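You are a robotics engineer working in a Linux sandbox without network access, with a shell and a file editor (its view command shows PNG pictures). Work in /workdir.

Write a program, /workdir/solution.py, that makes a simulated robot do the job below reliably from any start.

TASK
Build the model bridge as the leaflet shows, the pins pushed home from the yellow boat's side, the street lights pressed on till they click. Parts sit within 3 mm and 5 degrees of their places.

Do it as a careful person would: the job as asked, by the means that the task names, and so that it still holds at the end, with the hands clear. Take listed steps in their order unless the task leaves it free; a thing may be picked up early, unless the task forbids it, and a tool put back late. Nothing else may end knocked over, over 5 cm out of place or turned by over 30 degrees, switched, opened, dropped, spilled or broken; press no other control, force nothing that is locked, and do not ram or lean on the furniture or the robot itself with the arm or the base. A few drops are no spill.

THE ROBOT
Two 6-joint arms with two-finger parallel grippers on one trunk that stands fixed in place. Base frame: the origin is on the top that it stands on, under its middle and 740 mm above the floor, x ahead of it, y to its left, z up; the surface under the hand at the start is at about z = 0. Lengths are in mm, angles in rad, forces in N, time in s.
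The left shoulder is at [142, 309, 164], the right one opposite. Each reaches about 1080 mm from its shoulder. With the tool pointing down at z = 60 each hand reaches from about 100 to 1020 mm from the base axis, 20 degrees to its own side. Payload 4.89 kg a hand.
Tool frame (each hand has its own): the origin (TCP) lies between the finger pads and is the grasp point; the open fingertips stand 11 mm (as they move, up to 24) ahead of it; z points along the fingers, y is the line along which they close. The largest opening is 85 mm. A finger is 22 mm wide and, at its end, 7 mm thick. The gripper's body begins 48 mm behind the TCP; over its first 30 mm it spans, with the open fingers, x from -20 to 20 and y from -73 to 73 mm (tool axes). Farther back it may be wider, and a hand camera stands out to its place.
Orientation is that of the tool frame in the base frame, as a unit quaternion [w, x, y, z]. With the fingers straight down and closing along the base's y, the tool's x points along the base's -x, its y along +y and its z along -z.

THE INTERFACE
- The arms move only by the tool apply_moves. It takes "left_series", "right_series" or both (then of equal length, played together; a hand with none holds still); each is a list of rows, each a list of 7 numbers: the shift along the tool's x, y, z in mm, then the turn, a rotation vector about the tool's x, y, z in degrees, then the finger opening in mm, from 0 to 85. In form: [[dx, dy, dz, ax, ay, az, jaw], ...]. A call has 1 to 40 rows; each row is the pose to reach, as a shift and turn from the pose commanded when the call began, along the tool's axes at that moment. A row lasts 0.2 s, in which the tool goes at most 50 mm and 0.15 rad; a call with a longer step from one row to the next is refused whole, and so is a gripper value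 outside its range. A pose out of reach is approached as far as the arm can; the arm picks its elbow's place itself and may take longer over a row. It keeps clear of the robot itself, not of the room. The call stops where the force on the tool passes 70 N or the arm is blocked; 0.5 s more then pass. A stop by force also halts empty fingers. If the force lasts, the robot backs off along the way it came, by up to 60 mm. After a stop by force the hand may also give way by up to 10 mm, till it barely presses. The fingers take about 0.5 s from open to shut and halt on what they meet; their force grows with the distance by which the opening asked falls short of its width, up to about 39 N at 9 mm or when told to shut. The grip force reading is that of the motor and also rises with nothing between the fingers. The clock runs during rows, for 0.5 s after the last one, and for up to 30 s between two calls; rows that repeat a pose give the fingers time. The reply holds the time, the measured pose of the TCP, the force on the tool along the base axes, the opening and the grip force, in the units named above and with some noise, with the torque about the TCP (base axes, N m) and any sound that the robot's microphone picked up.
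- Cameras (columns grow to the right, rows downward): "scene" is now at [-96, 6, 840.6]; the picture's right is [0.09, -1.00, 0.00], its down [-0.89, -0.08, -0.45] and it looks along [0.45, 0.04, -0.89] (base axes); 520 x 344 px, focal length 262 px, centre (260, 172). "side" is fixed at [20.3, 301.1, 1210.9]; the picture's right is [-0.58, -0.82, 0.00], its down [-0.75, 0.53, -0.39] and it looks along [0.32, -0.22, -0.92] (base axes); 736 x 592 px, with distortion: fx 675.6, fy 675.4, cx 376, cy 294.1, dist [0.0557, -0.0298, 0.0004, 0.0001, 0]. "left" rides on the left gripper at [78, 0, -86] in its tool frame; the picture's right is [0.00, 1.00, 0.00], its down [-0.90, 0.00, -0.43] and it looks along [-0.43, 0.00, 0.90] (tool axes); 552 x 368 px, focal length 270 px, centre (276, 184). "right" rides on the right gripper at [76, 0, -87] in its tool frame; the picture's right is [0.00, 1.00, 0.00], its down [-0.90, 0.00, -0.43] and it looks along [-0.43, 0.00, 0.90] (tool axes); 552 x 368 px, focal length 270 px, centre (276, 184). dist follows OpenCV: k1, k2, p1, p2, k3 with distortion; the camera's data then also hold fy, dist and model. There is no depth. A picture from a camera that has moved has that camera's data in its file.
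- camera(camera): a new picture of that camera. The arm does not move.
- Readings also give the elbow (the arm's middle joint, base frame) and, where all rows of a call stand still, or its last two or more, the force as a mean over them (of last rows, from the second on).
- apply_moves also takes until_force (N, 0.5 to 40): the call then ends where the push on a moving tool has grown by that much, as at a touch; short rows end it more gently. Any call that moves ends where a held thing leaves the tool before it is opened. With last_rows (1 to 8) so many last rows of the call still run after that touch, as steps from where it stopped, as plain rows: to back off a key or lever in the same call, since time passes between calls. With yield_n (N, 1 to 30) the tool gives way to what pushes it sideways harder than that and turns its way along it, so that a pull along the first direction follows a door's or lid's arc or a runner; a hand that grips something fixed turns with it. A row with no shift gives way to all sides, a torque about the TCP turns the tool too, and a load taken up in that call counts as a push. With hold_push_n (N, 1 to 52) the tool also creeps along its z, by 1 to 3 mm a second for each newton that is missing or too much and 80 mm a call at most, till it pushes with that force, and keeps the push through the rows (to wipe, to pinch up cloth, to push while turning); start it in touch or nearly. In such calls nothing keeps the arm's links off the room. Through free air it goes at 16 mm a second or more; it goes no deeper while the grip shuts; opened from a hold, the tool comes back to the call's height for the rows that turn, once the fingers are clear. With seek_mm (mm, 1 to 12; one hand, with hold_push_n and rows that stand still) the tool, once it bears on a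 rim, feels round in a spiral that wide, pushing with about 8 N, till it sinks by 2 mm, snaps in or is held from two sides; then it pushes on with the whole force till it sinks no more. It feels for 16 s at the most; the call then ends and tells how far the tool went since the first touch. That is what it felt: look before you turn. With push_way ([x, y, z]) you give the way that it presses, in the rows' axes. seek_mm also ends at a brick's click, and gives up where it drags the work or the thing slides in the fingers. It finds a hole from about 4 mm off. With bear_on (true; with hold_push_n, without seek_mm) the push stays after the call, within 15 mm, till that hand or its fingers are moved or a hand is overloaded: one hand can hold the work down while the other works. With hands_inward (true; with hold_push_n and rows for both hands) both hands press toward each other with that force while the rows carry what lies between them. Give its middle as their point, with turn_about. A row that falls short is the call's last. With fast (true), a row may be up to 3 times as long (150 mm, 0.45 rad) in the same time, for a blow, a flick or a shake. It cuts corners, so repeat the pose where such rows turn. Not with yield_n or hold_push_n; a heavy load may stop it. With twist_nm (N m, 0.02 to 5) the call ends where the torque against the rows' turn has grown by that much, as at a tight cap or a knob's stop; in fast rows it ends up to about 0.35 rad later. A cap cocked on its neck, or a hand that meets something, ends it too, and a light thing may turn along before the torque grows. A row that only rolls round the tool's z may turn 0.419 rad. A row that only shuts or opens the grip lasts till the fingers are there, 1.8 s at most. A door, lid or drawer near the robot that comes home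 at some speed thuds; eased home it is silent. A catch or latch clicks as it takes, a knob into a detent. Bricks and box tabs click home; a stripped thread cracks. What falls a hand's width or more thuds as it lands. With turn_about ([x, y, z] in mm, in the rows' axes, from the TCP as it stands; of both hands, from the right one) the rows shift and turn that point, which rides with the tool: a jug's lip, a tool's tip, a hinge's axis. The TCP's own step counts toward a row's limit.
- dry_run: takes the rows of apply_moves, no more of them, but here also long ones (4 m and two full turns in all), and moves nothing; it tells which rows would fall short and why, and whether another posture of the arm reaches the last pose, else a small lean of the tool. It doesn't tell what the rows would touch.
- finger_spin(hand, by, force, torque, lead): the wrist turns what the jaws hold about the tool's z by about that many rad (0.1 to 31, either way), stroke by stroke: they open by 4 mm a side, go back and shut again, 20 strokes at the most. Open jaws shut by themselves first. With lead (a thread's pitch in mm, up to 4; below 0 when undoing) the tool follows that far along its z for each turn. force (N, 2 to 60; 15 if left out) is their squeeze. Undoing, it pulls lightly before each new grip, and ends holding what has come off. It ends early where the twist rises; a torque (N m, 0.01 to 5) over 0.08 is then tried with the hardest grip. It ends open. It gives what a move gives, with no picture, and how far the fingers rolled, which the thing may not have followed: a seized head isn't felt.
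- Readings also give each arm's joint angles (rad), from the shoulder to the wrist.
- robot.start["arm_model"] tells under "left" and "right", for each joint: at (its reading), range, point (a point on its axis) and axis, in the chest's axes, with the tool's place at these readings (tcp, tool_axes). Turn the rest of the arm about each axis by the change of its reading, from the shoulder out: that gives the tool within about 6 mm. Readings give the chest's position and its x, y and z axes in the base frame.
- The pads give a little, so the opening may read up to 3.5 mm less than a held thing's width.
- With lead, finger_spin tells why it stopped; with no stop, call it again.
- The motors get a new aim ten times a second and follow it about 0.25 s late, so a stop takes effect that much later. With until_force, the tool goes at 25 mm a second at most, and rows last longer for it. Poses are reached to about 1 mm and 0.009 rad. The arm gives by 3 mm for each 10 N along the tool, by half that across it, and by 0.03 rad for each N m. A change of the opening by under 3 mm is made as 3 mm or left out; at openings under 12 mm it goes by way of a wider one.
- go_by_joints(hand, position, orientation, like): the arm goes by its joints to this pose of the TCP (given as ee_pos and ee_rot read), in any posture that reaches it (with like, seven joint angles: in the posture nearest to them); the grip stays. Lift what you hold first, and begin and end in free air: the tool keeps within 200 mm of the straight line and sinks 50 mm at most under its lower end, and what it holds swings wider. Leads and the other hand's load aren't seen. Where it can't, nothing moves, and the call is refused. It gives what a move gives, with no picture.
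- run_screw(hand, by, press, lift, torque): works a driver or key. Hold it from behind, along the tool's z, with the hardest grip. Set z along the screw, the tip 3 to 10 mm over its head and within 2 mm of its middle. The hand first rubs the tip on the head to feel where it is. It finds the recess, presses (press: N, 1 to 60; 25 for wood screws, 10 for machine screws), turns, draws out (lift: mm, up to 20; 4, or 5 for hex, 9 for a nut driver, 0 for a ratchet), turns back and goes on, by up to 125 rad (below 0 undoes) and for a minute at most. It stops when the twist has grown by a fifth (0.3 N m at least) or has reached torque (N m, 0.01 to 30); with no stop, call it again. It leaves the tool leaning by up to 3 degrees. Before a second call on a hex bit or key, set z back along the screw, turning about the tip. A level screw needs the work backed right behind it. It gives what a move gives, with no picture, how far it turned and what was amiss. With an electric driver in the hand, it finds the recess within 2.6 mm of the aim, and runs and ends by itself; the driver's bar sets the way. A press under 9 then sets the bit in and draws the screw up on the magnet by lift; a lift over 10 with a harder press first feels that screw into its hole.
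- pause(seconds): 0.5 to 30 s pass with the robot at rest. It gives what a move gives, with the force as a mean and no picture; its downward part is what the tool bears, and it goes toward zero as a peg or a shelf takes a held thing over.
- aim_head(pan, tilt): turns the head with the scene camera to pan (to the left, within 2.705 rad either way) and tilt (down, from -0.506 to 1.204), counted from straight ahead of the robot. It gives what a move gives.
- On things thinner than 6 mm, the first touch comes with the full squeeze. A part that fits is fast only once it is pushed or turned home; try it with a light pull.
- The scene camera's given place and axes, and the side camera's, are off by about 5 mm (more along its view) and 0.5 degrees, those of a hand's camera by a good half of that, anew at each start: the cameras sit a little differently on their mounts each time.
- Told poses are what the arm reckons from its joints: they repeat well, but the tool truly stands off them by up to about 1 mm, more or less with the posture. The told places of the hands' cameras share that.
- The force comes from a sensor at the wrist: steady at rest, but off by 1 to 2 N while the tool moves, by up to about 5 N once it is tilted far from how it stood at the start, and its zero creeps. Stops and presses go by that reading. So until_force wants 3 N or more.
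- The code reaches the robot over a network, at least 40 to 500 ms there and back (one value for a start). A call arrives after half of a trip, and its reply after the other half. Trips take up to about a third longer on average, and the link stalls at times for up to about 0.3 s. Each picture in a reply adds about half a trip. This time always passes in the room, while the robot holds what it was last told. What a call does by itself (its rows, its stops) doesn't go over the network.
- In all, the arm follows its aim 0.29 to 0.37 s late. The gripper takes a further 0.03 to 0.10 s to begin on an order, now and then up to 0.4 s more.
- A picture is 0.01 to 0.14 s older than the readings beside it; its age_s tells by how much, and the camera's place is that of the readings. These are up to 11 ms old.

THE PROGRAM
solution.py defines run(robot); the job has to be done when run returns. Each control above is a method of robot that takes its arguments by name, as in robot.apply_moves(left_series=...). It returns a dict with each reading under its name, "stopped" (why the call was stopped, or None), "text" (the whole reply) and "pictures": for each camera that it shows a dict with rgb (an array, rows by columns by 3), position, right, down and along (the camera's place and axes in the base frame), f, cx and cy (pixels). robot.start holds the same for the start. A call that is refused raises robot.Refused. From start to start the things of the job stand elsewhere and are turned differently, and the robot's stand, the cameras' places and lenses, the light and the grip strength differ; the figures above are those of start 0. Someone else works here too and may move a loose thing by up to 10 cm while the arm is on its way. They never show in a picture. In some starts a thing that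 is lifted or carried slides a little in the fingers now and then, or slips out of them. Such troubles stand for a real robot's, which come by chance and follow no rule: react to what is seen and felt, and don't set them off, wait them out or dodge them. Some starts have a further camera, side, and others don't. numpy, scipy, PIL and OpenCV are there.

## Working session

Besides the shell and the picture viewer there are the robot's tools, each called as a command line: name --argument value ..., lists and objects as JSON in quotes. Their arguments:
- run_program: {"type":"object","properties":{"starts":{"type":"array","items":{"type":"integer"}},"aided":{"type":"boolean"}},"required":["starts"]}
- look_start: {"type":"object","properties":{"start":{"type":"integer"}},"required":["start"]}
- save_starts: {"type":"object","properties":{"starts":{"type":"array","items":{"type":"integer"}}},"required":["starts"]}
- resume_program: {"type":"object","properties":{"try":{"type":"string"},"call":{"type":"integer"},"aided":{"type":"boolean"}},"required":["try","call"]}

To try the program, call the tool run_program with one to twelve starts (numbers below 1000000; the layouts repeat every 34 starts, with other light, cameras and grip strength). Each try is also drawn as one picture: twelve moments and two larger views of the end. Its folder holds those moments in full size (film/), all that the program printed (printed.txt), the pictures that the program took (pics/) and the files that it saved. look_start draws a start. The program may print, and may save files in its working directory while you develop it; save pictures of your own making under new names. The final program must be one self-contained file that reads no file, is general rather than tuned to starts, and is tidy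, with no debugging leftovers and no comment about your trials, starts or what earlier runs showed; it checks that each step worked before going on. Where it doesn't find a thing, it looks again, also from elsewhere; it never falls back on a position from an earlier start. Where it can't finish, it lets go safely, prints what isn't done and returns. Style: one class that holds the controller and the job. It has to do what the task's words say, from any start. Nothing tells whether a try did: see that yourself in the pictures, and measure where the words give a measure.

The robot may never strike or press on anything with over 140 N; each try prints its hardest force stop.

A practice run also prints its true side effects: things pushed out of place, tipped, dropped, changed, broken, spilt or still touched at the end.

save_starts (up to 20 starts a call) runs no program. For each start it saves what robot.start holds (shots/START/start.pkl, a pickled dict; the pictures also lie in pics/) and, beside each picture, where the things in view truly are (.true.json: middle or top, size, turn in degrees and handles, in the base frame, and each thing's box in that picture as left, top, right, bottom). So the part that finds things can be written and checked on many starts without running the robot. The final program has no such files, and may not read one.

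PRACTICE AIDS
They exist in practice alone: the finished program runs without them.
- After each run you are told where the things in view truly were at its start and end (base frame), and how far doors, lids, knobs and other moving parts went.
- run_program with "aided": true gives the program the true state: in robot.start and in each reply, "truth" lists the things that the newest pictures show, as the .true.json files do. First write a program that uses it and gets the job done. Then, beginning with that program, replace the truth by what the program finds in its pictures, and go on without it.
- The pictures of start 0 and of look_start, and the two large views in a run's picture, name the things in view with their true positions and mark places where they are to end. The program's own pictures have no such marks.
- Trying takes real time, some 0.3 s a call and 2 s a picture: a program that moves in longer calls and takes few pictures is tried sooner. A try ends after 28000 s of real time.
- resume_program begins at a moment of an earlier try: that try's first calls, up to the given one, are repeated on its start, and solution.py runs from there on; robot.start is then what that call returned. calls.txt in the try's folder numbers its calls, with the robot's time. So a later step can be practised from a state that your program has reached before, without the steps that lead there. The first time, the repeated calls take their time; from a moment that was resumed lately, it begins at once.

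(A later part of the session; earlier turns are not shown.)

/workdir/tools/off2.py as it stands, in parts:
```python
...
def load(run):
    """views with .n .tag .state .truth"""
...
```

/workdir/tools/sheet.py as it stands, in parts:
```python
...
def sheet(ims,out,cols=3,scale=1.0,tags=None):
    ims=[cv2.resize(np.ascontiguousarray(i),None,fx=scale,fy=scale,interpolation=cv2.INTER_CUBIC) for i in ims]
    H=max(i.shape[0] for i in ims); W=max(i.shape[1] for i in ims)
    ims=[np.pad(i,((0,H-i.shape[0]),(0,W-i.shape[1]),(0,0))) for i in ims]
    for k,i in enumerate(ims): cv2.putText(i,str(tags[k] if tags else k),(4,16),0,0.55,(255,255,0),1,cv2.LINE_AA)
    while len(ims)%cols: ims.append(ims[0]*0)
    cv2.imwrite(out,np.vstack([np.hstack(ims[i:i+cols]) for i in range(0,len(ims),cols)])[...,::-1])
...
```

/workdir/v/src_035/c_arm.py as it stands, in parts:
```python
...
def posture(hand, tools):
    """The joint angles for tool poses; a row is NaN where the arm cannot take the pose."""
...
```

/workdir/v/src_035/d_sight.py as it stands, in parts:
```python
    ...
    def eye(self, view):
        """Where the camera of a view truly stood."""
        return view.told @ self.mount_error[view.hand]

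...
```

View /workdir/chk/last_035_0.png

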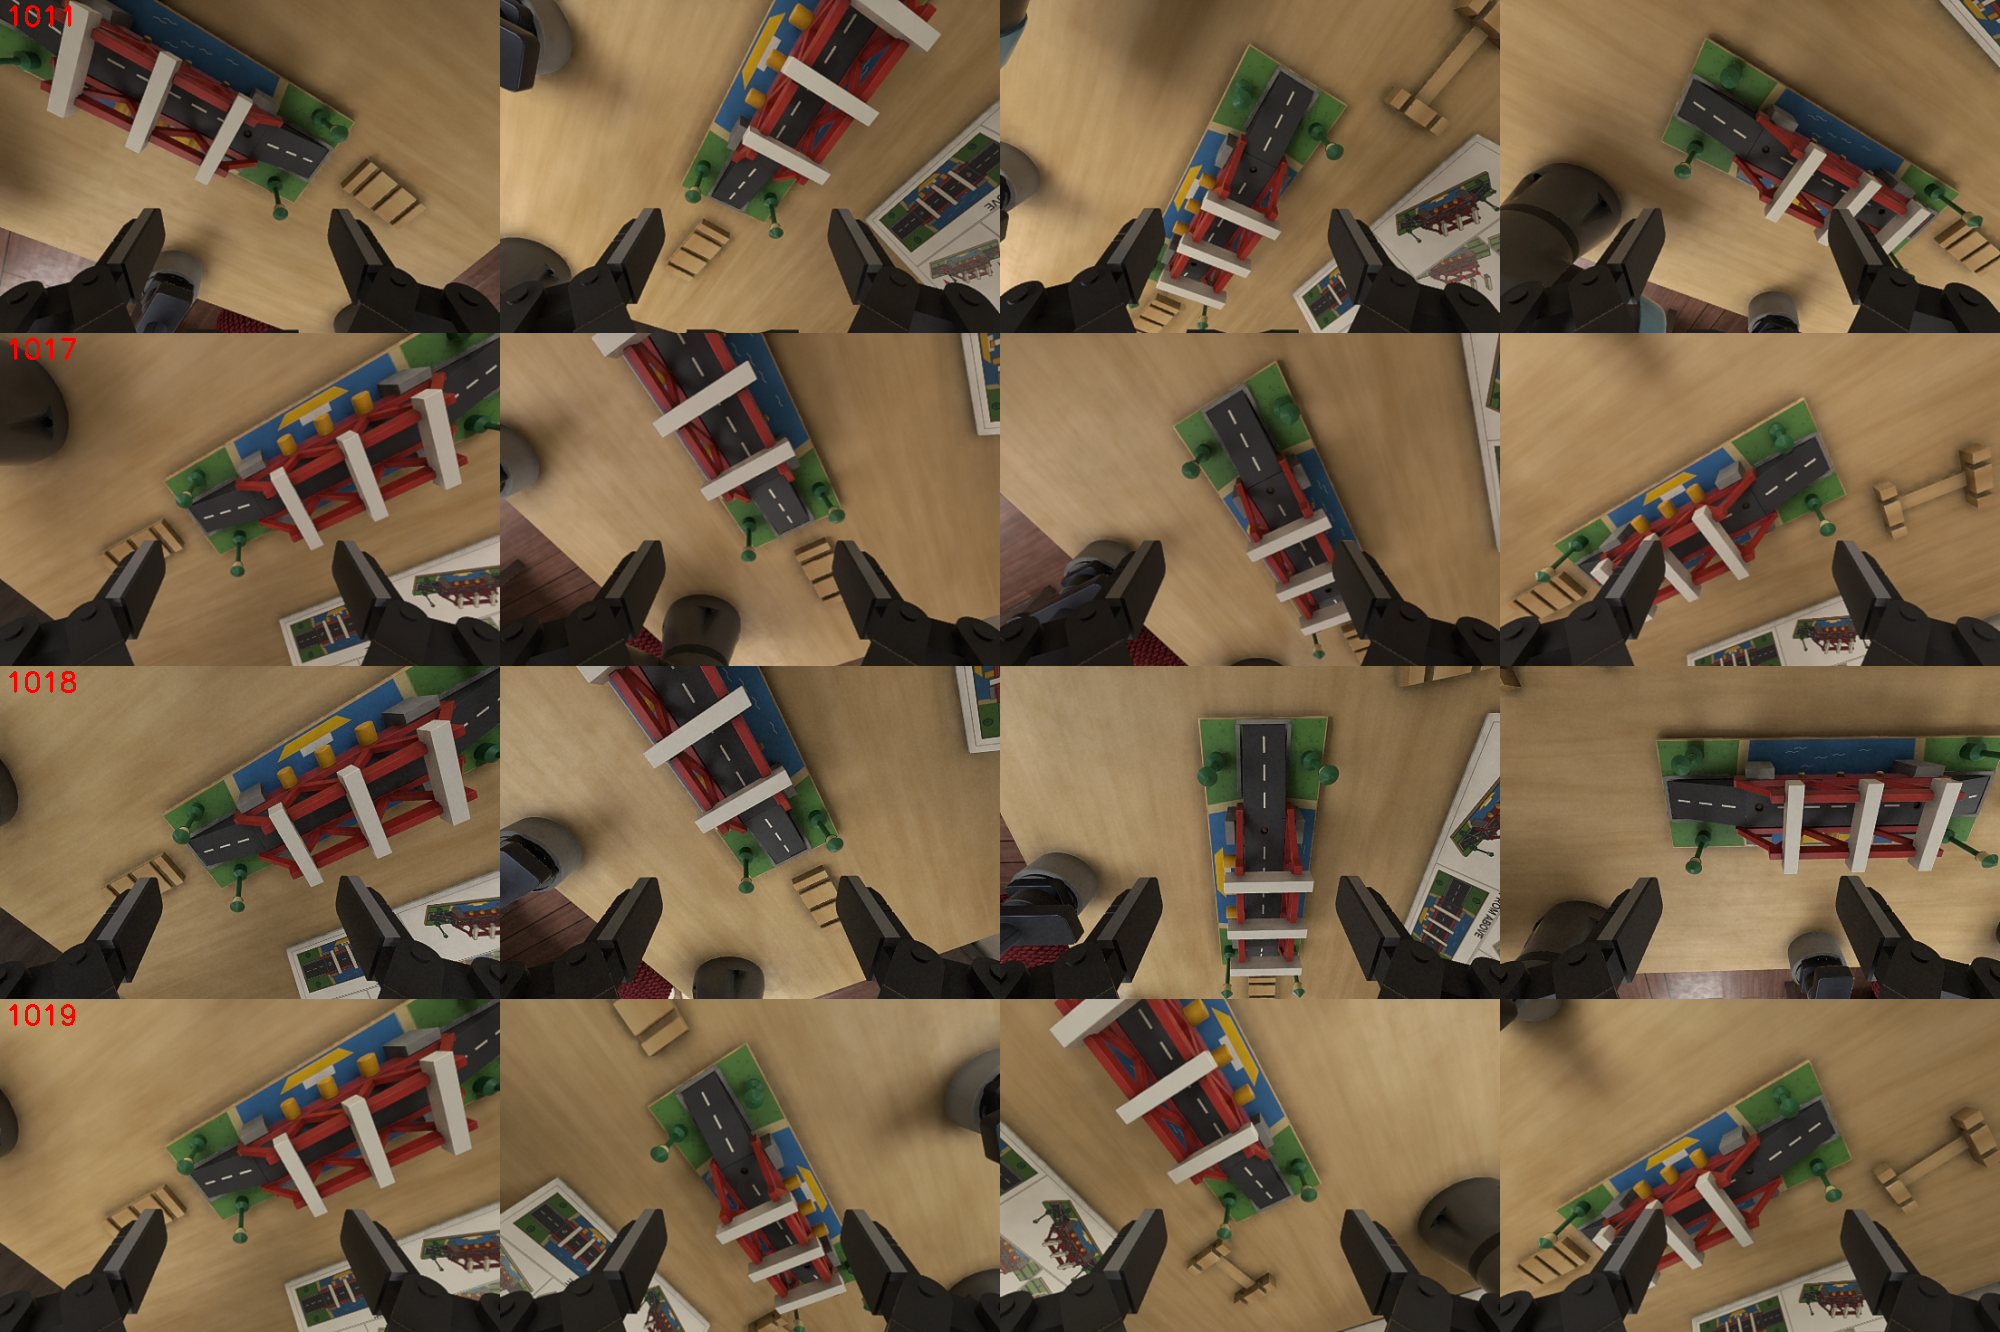

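View /workdir/chk/last_035_1.png

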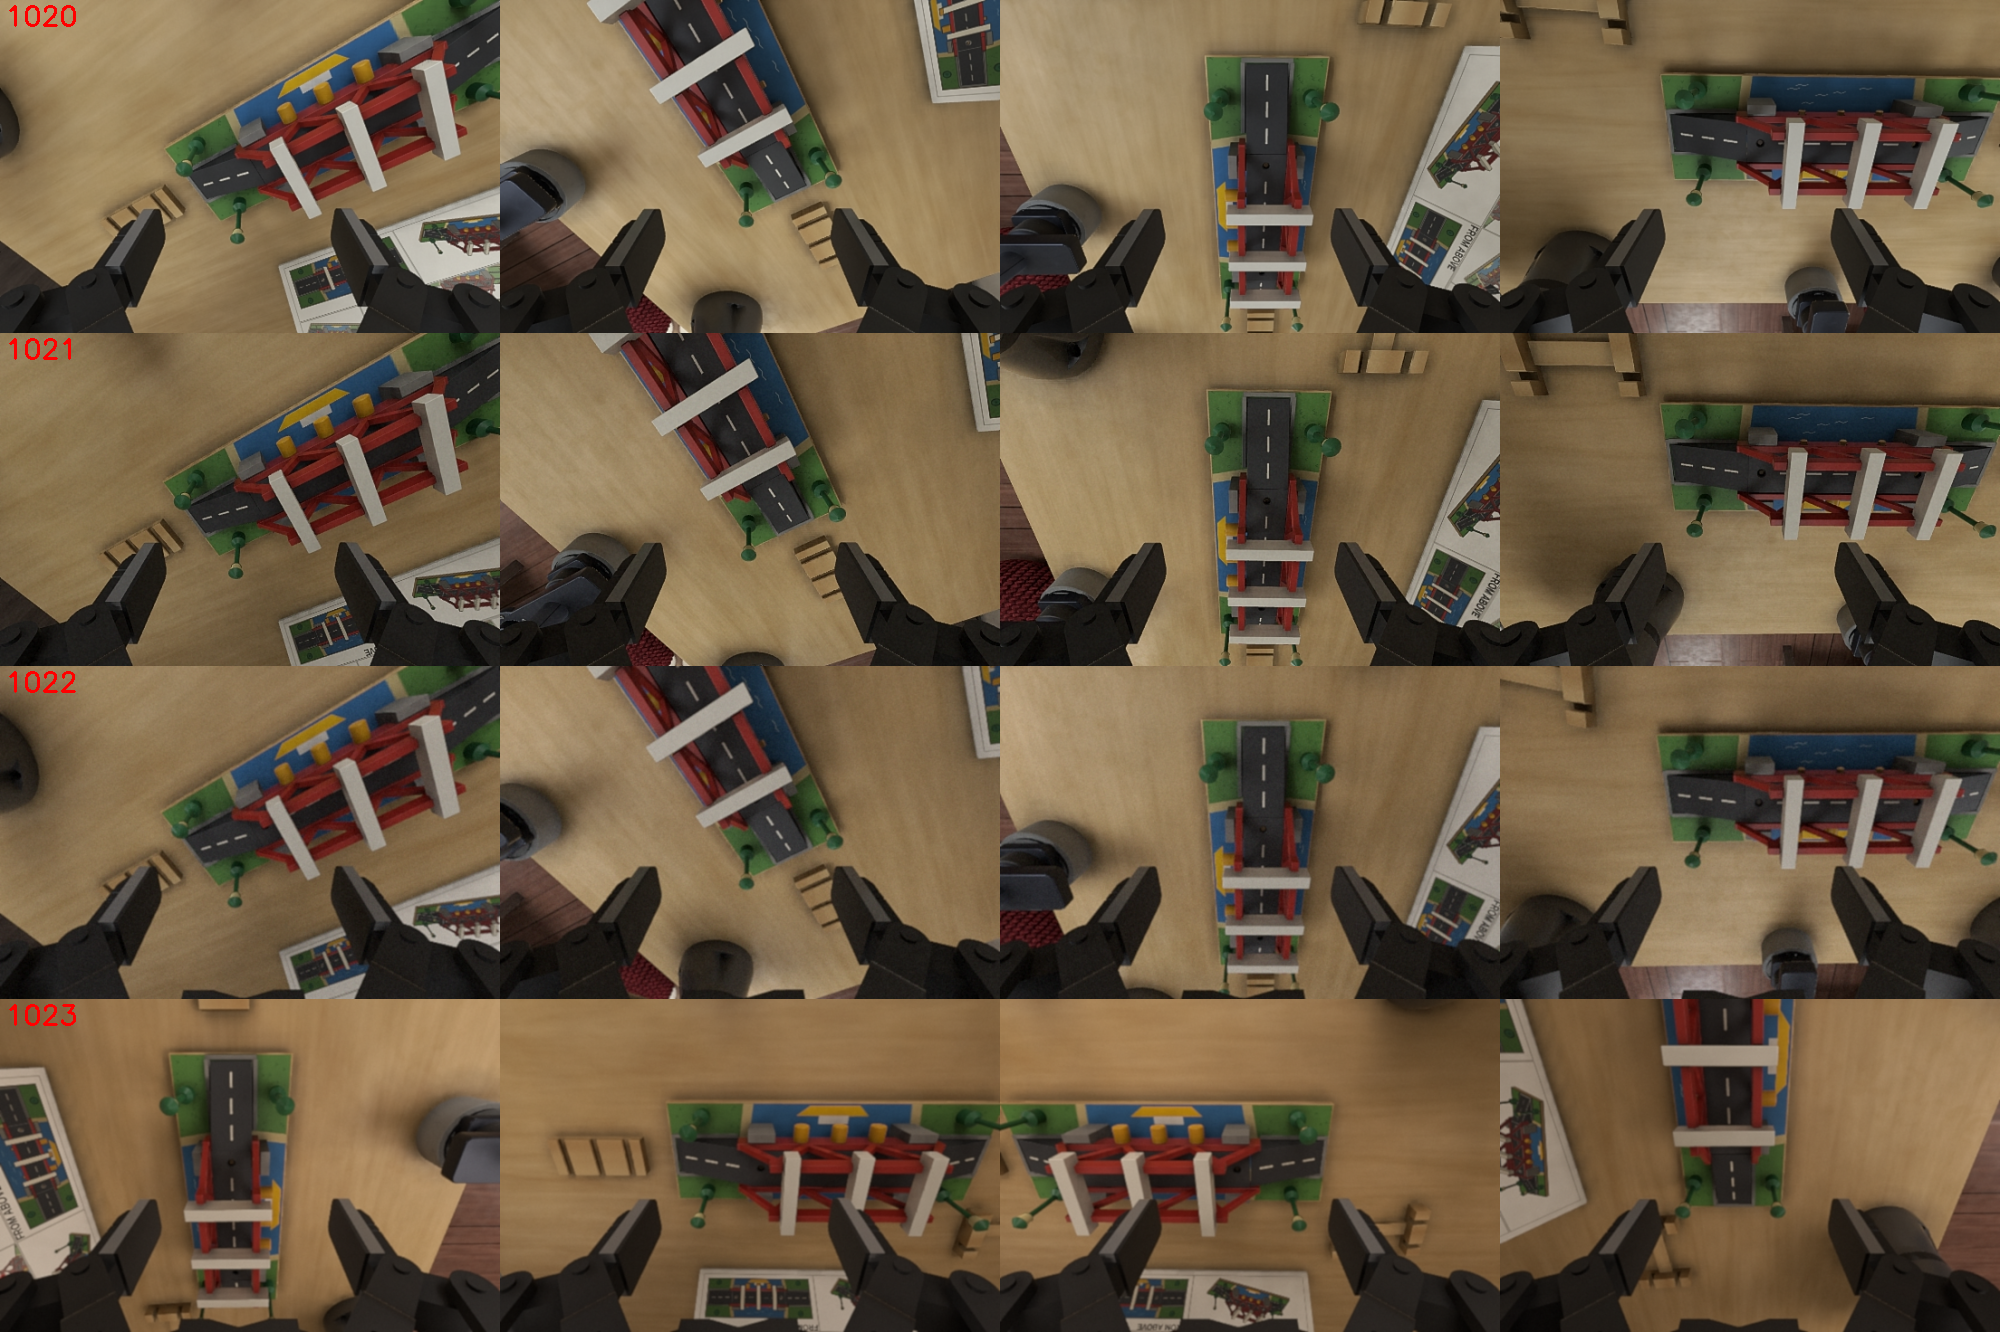

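View /workdir/chk/last_035_2.png

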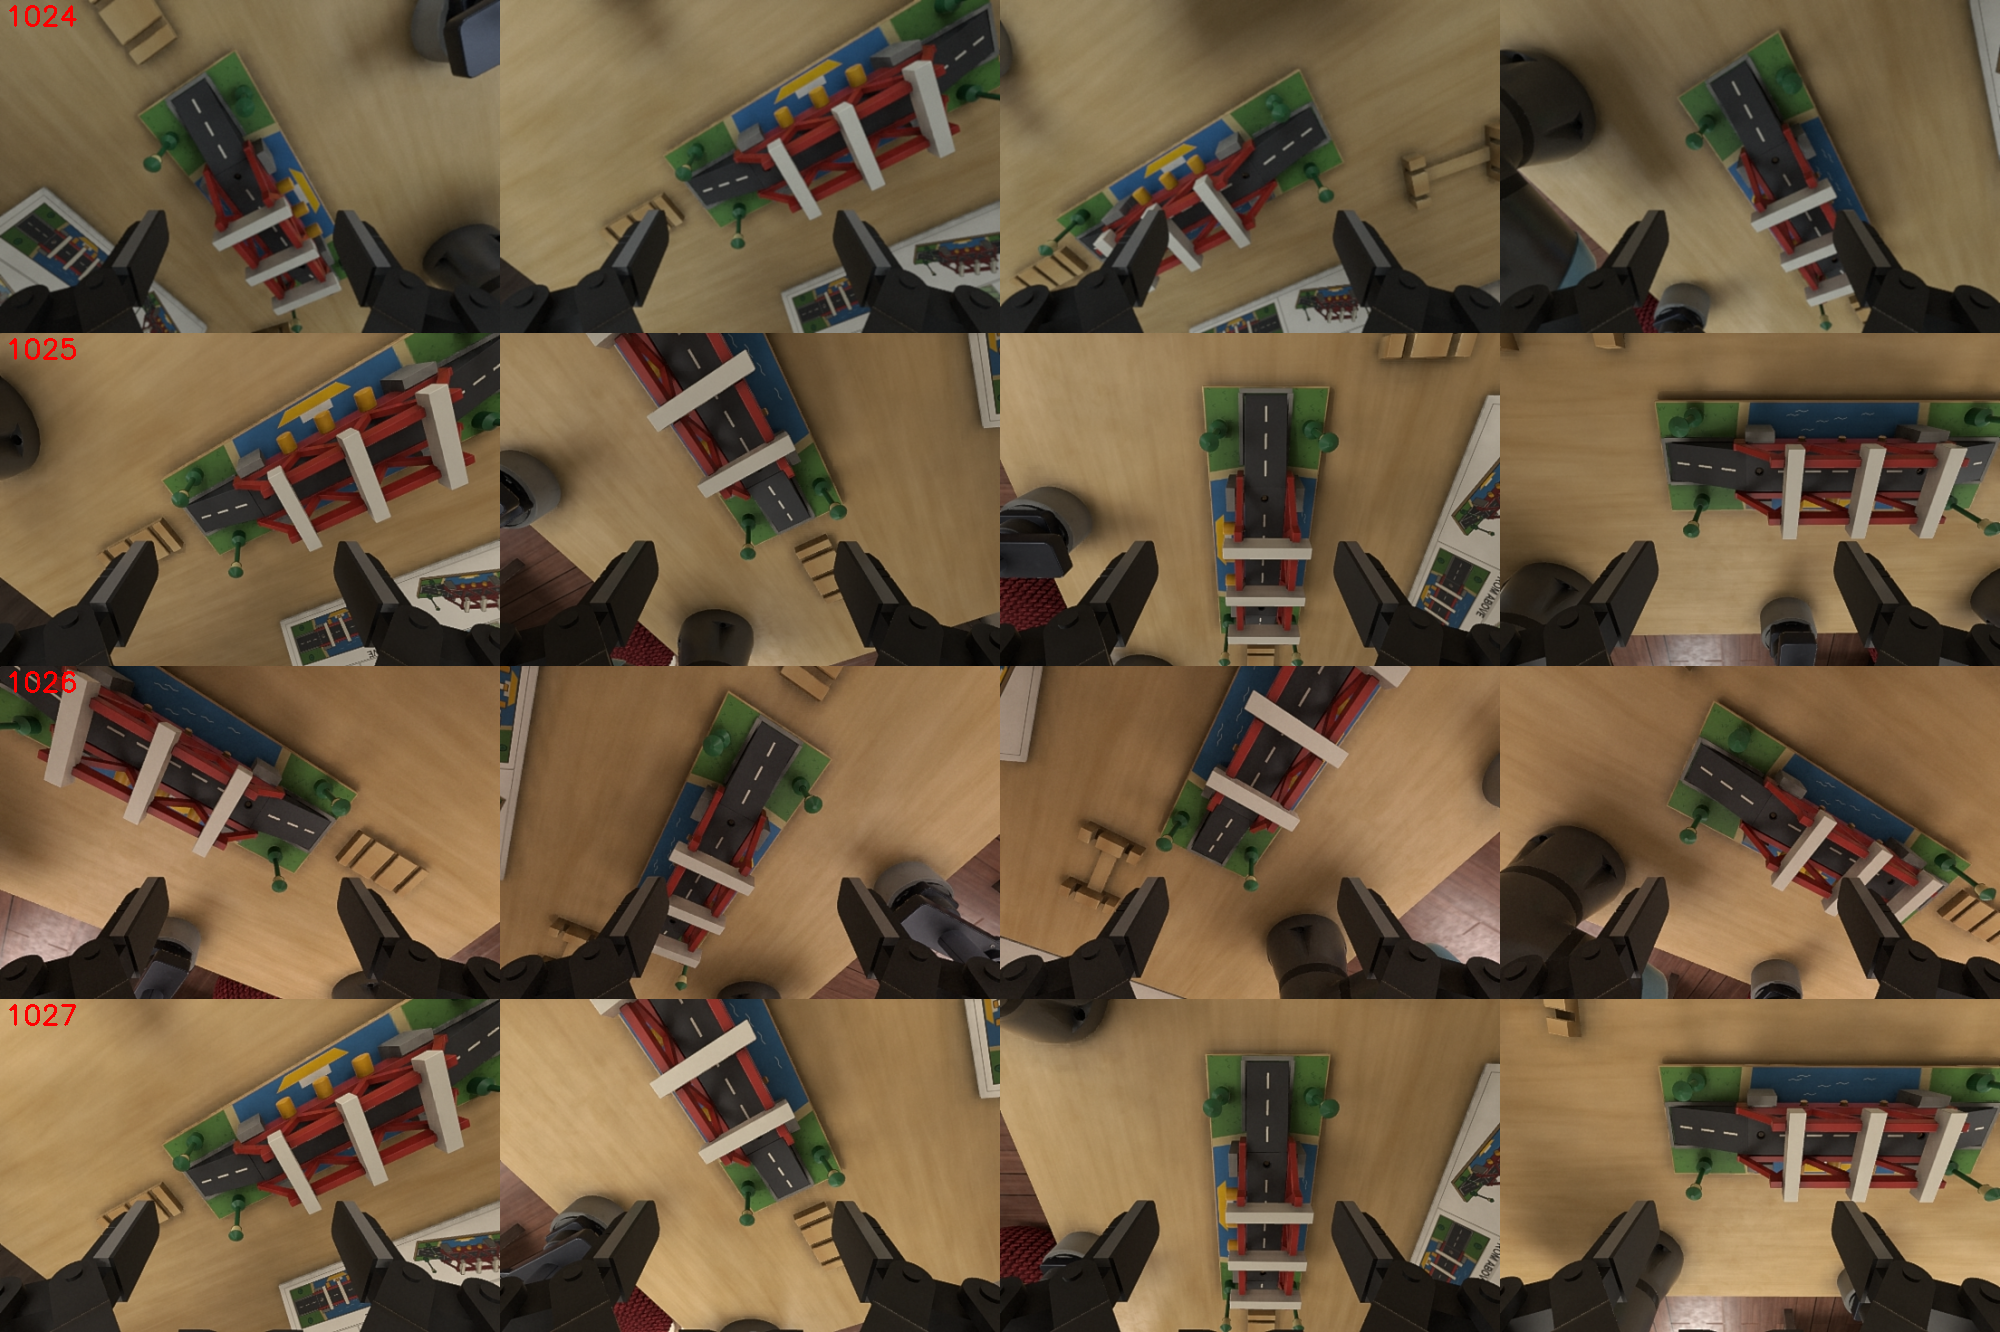

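```bash
cd /workdir && head -5 runs/035_start1023/calls.txt; grep -n -i "stopp\|touch\|click\|snap\|thud" runs/035_start1023/calls.txt | cut -c1-200 | head -60
```

```text
1 3.3 s apply_moves
2 4.9 s apply_moves
3 9.5 s apply_moves
4 15.2 s apply_moves
5 18.0 s apply_moves
```

```bash
cd /workdir && cat > tools/sheet2.py <<'EOF'
import sys, glob, cv2, numpy as np
run, lo, hi = sys.argv[1], int(sys.argv[2]), int(sys.argv[3])
w = int(sys.argv[4]) if len(sys.argv) > 4 else 330
num = lambda p: int(p.split("/")[-1].split("_")[0])
pics = [p for p in sorted(glob.glob(run + "/pics/*.png"), key=num) if lo <= num(p) <= hi]
ims = []
for p in pics:
    im = cv2.resize(cv2.imread(p), (w, w * 2 // 3), interpolation=cv2.INTER_AREA)
    cv2.putText(im, p.split("/")[-1][:-4], (3, 15), 0, 0.5, (0, 0, 255), 1)
    ims.append(im)
n = 1990 // w
while len(ims) % n: ims.append(0 * ims[0])
cv2.imwrite("chk/sheet.png", np.vstack([np.hstack(ims[i:i+n]) for i in range(0, len(ims), n)]))
print(len(pics))
EOF
python tools/sheet2.py runs/035_start1023 340 480
```

```text
31
```

View /workdir/chk/sheet.png

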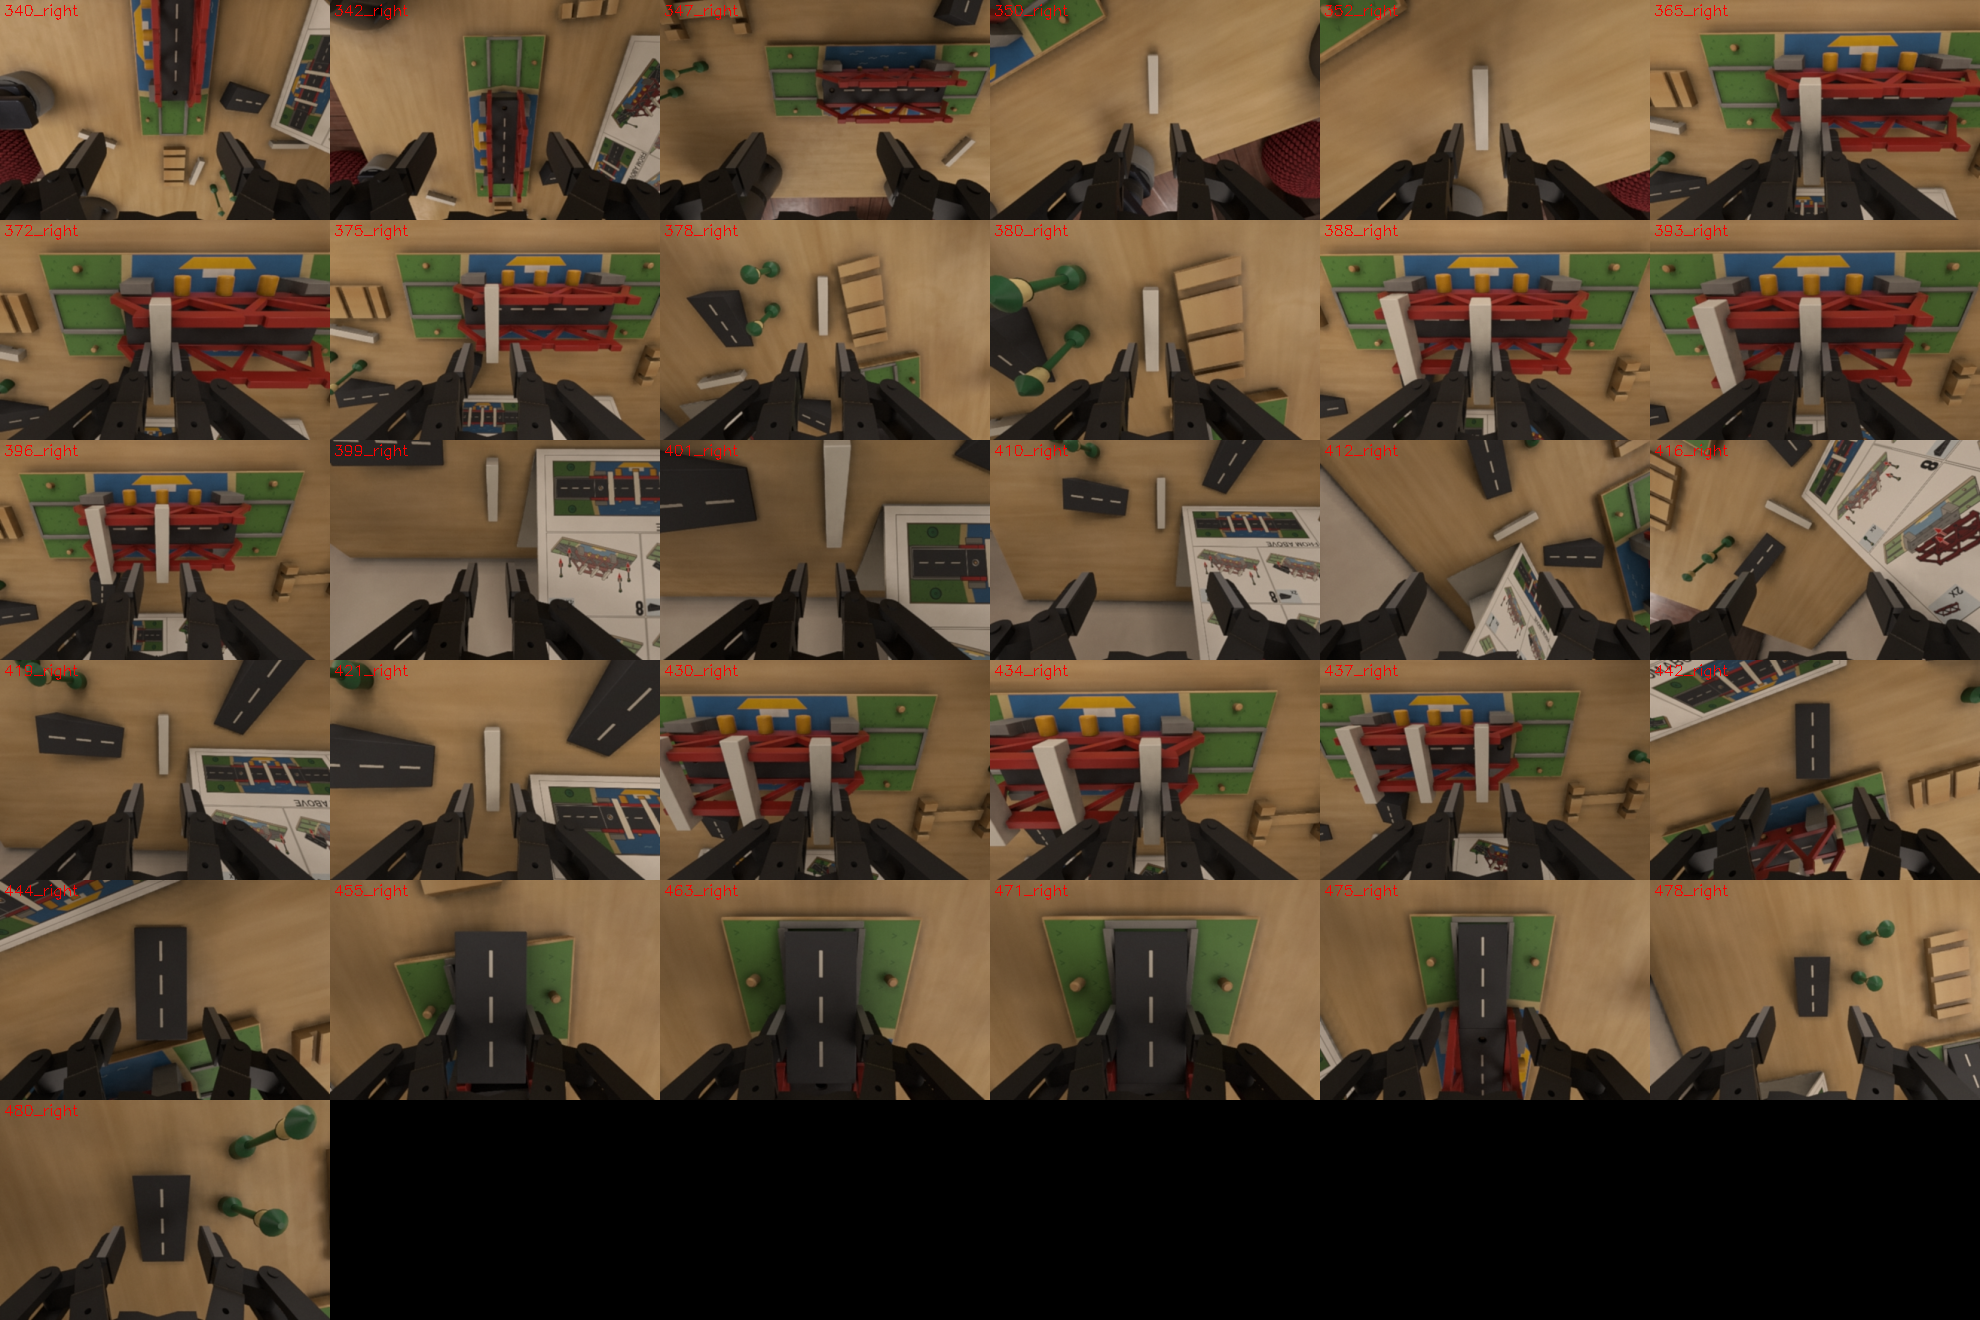

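```bash
cd /workdir && export OMP_NUM_THREADS=1 && cat runs/035_start1023/pics/401_right.json; echo; sed -n 396,412p runs/035_start1023/calls.txt; ls runs/035_start1023; ls shots | head -80 | tr '\n' ' '; python - <<'EOF'
import json, numpy as np, solution as S
np.set_printoptions(precision=2, suppress=True)
for n in (399, 401, 421):
    j = json.load(open(f"runs/035_start1023/pics/{n}_right.json"))
    T = np.eye(4); T[:3,3] = j["position"]; T[:3,:3] = np.transpose([j["right"], j["down"], j["along"]])
    M = np.eye(4); M[:3,3] = (77,0,-86); M[:3,:3] = np.transpose([[0,1,0],[-0.902,0,-0.431],[-0.431,0,0.902]])
    tool = T @ np.linalg.inv(M)
    print(n, tool, np.degrees(np.arccos(-tool[2,2])), np.degrees(S.posture("right", tool[None])))
EOF
```

```text
{"position": [463.8, -137.5, 105.4], "right": [0.0004, 1.0, -0.0045], "down": [0.5672, 0.0034, 0.8236], "along": [0.8236, -0.0029, -0.5672], "f": 269.9, "cx": 276.0, "cy": 184.0, "age_s": 0.022}
396 918.9 s camera
397 920.6 s apply_moves
398 922.0 s apply_moves
399 923.3 s apply_moves
400 925.7 s apply_moves
401 927.0 s apply_moves
402 928.4 s apply_moves
403 929.8 s apply_moves
404 931.5 s apply_moves
405 933.2 s apply_moves
406 939.1 s apply_moves
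407 939.4 s camera
408 941.0 s apply_moves
409 942.3 s apply_moves
410 943.8 s apply_moves
411 946.0 s apply_moves
412 947.4 s apply_moves
calls.txt
film
film.png
pics
printed.txt
solution.py
0 1 10 11 12 13 14 15 16 17 18 19 2 20 21 22 23 24 25 26 27 28 29 3 30 31 32 33 34 35 36 37 38 39 4 5 6 7 8 9 399 [[  -0.87   -0.      0.5   575.06]
 [  -0.      1.     -0.   -136.15]
 [  -0.5    -0.     -0.87  162.84]
 [   0.      0.      0.      1.  ]] 29.882797672911337 [[ 19.84  11.19 119.53 159.08  99.95  17.26]]
401 [[  -0.87    0.      0.5   573.46]
 [  -0.      1.     -0.   -137.71]
 [  -0.5    -0.     -0.87   69.23]
 [   0.      0.      0.      1.  ]] 29.872416513356715 [[ 19.74  22.11 124.21 174.67  99.92  17.19]]
421 [[  -1.     -0.02    0.    546.97]
 [  -0.02    1.     -0.   -127.61]
 [  -0.     -0.     -1.     73.2 ]
 [   0.      0.      0.      1.  ]] nan [[ 17.43  20.33 108.81 129.25  90.22  16.2 ]]<stdin>:8: RuntimeWarning: invalid value encountered in arccos
```

View /workdir/runs/035_start1023/film.png

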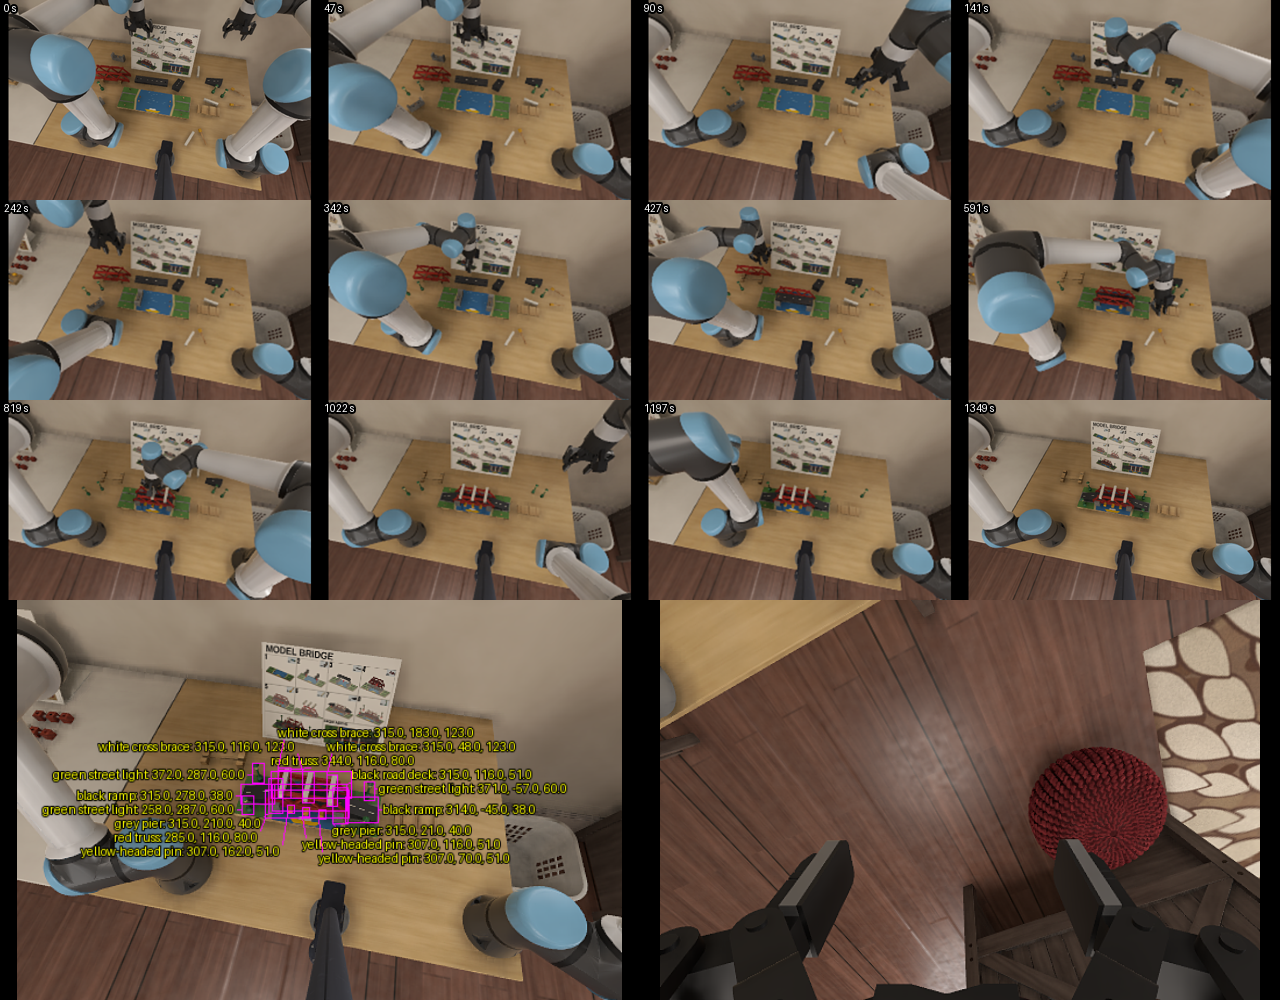

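```bash
cd /workdir && paste <(grep camera runs/035_start1023/calls.txt | cut -d' ' -f1-3) <(ls runs/035_start1023/pics/*.png | sed 's/.*\///' | grep -v '^000' | sort -n) | sed -n 75,100p; sed -n 380,398p runs/035_start1023/calls.txt
```

```text
355 837.3 s	401_right.png
364 852.4 s	410_right.png
366 857.4 s	412_right.png
369 865.4 s	416_right.png
372 875.2 s	419_right.png
374 877.9 s	421_right.png
383 895.6 s	430_right.png
387 901.3 s	434_right.png
390 905.7 s	437_right.png
394 916.3 s	442_right.png
396 918.9 s	444_right.png
407 939.4 s	455_right.png
415 950.5 s	463_right.png
423 961.8 s	471_right.png
426 966.2 s	475_right.png
429 973.2 s	478_right.png
431 975.8 s	480_right.png
439 993.7 s	488_right.png
447 1004.5 s	496_right.png
450 1008.4 s	499_right.png
453 1013.1 s	502_right.png
462 1046.7 s	512_left.png
464 1049.3 s	514_left.png
473 1066.2 s	523_left.png
484 1082.7 s	535_left.png
489 1090.8 s	540_left.png
380 887.9 s apply_moves
381 889.7 s apply_moves
382 895.4 s apply_moves
383 895.6 s camera
384 897.3 s apply_moves
385 898.6 s apply_moves
386 901.0 s apply_moves
387 901.3 s camera
388 903.3 s apply_moves
389 905.5 s apply_moves
390 905.7 s camera
391 908.4 s apply_moves
392 914.1 s apply_moves
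393 916.0 s apply_moves
394 916.3 s camera
395 918.7 s apply_moves
396 918.9 s camera
397 920.6 s apply_moves
398 922.0 s apply_moves
```

```bash
cd /workdir && sed -n 352,366p runs/035_start1023/calls.txt && cat > solution.py <<'EOF'
import numpy as np
def run(robot):
    r = robot.start
    print(r["right_ee_pos"], r["right_ee_rot"], r["right_wrist_force"], r["right_finger_gap"])
    jaw = 23.0 if r["right_finger_gap"] < 26 else 30.0
    for i in range(12):
        r = robot.apply_moves(right_series=[[0, 0, 3, 0, 0, 0, jaw]] * 4)
        print(i, r["right_ee_pos"], r["right_wrist_force"], r["right_ft_torque"], r["right_finger_gap"], r["stopped"])
        if np.linalg.norm(r["right_wrist_force"]) > 6:
            break
    robot.camera(camera="right")
    robot.camera(camera="scene")
    try:
        robot.camera(camera="side")
    except robot.Refused:
        pass
EOF
```

```text
352 834.4 s apply_moves
353 834.7 s camera
354 837.0 s apply_moves
355 837.3 s camera
356 839.0 s apply_moves
357 840.4 s apply_moves
358 841.7 s apply_moves
359 843.9 s apply_moves
360 845.4 s apply_moves
361 847.5 s apply_moves
362 850.1 s apply_moves
363 852.1 s apply_moves
364 852.4 s camera
365 857.1 s apply_moves
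366 857.4 s camera
```

resume_program --try "035_start1023" --call 356

```text
start 1023: the program ran to its end; ended at 854 s after 11 calls; force stops 0; side effects: br brace3 is still touched; picture: runs/036_start1023/film.png
truly, at the start (base frame, mm): grey pier middle [620.0, 444.0, 24.0], turned 174.0 degrees; grey pier middle [228.0, 459.0, 24.0], turned 51.0 degrees; black road deck middle [469.0, 167.0, 9.0], turned -89.0 degrees; red truss middle [475.0, 436.0, 52.0], turned -86.0 degrees; red truss middle [427.0, 432.0, 52.0], turned -86.0 degrees; yellow-headed pin middle [155.0, -190.0, 7.0], turned 118.0 degrees; yellow-headed pin middle [488.0, -401.0, 7.0], turned 152.0 degrees; yellow-headed pin middle [390.0, -393.0, 7.0], turned -173.0 degrees; white cross brace middle [130.0, -118.0, 9.0], turned 65.0 degrees; white cross brace middle [382.0, -229.0, 9.0], turned -14.0 degrees; white cross brace middle [608.0, -138.0, 9.0], turned -90.0 degrees; black ramp middle [475.0, -15.0, 22.0], turned -19.0 degrees; black ramp middle [536.0, -242.0, 22.0], turned 78.0 degrees; green street light middle [352.0, 472.0, 44.0], turned 115.0 degrees; green street light middle [298.0, 544.0, 44.0], turned 67.0 degrees; green street light middle [461.0, -244.0, 44.0], turned 85.0 degrees
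truly, at the end (base frame, mm): grey pier middle [316.0, 210.0, 40.0], turned 90.0 degrees; grey pier middle [316.0, 20.0, 40.0], turned -90.0 degrees; black road deck middle [316.0, 115.0, 51.0], turned -90.0 degrees; red truss middle [287.0, 116.0, 80.0], turned 90.0 degrees; red truss middle [346.0, 116.0, 80.0], turned 90.0 degrees; yellow-headed pin middle [309.0, 115.0, 51.0], turned -90.0 degrees; yellow-headed pin middle [309.0, 69.0, 51.0], turned -90.0 degrees; yellow-headed pin middle [309.0, 161.0, 51.0], turned -90.0 degrees; white cross brace middle [317.0, 48.0, 123.0], turned -90.0 degrees; white cross brace middle [316.0, 116.0, 123.0], turned -90.0 degrees; white cross brace middle [551.0, -128.0, 21.0], turned -89.0 degrees; black ramp middle [475.0, -15.0, 22.0], turned -19.0 degrees; black ramp middle [536.0, -242.0, 22.0], turned 78.0 degrees; green street light middle [352.0, 472.0, 44.0], turned 115.0 degrees; green street light middle [298.0, 544.0, 44.0], turned 67.0 degrees; green street light middle [439.0, -301.0, 44.0], turned 78.0 degrees
[580.1, -141.1, 59.7] [0.258, -0.005, 0.966, -0.002] [-0.3, -0.5, -0.4] 22.9
0 [581.8, -140.6, 57.7] [-0.3, -0.3, -0.8] [-0.14, -0.07, 0.01] 22.9 None
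1 [582.9, -140.6, 54.6] [-0.4, -0.7, -0.3] [-0.07, -0.03, 0.04] 22.9 None
2 [584.7, -141.1, 52.6] [-0.8, -0.6, -0.7] [-0.09, -0.11, 0.02] 22.9 None
3 [585.7, -141.0, 49.5] [-0.5, -0.3, -0.4] [-0.13, -0.07, 0.01] 22.9 None
4 [587.5, -140.6, 46.7] [-0.2, -0.2, -0.3] [-0.13, -0.01, 0.01] 22.9 None
5 [588.9, -141.2, 44.6] [-0.9, -0.3, -0.4] [-0.14, -0.09, 0.01] 22.9 None
6 [591.6, -141.0, 44.1] [0.0, -1.9, 5.5] [-0.02, -0.07, 0.04] 22.9 None
7 [593.9, -140.7, 43.8] [1.5, -1.7, 8.0] [0.0, -0.16, 0.01] 22.9 None
```

```bash
cd /workdir && cp v/solution_035.py solution.py && ls -t runs | head -2
```

```text
036_start1023
035_start1025
```

```bash
cd /workdir && cmp solution.py v/solution_035.py && wc -l solution.py
```

```text
1811 solution.py
```

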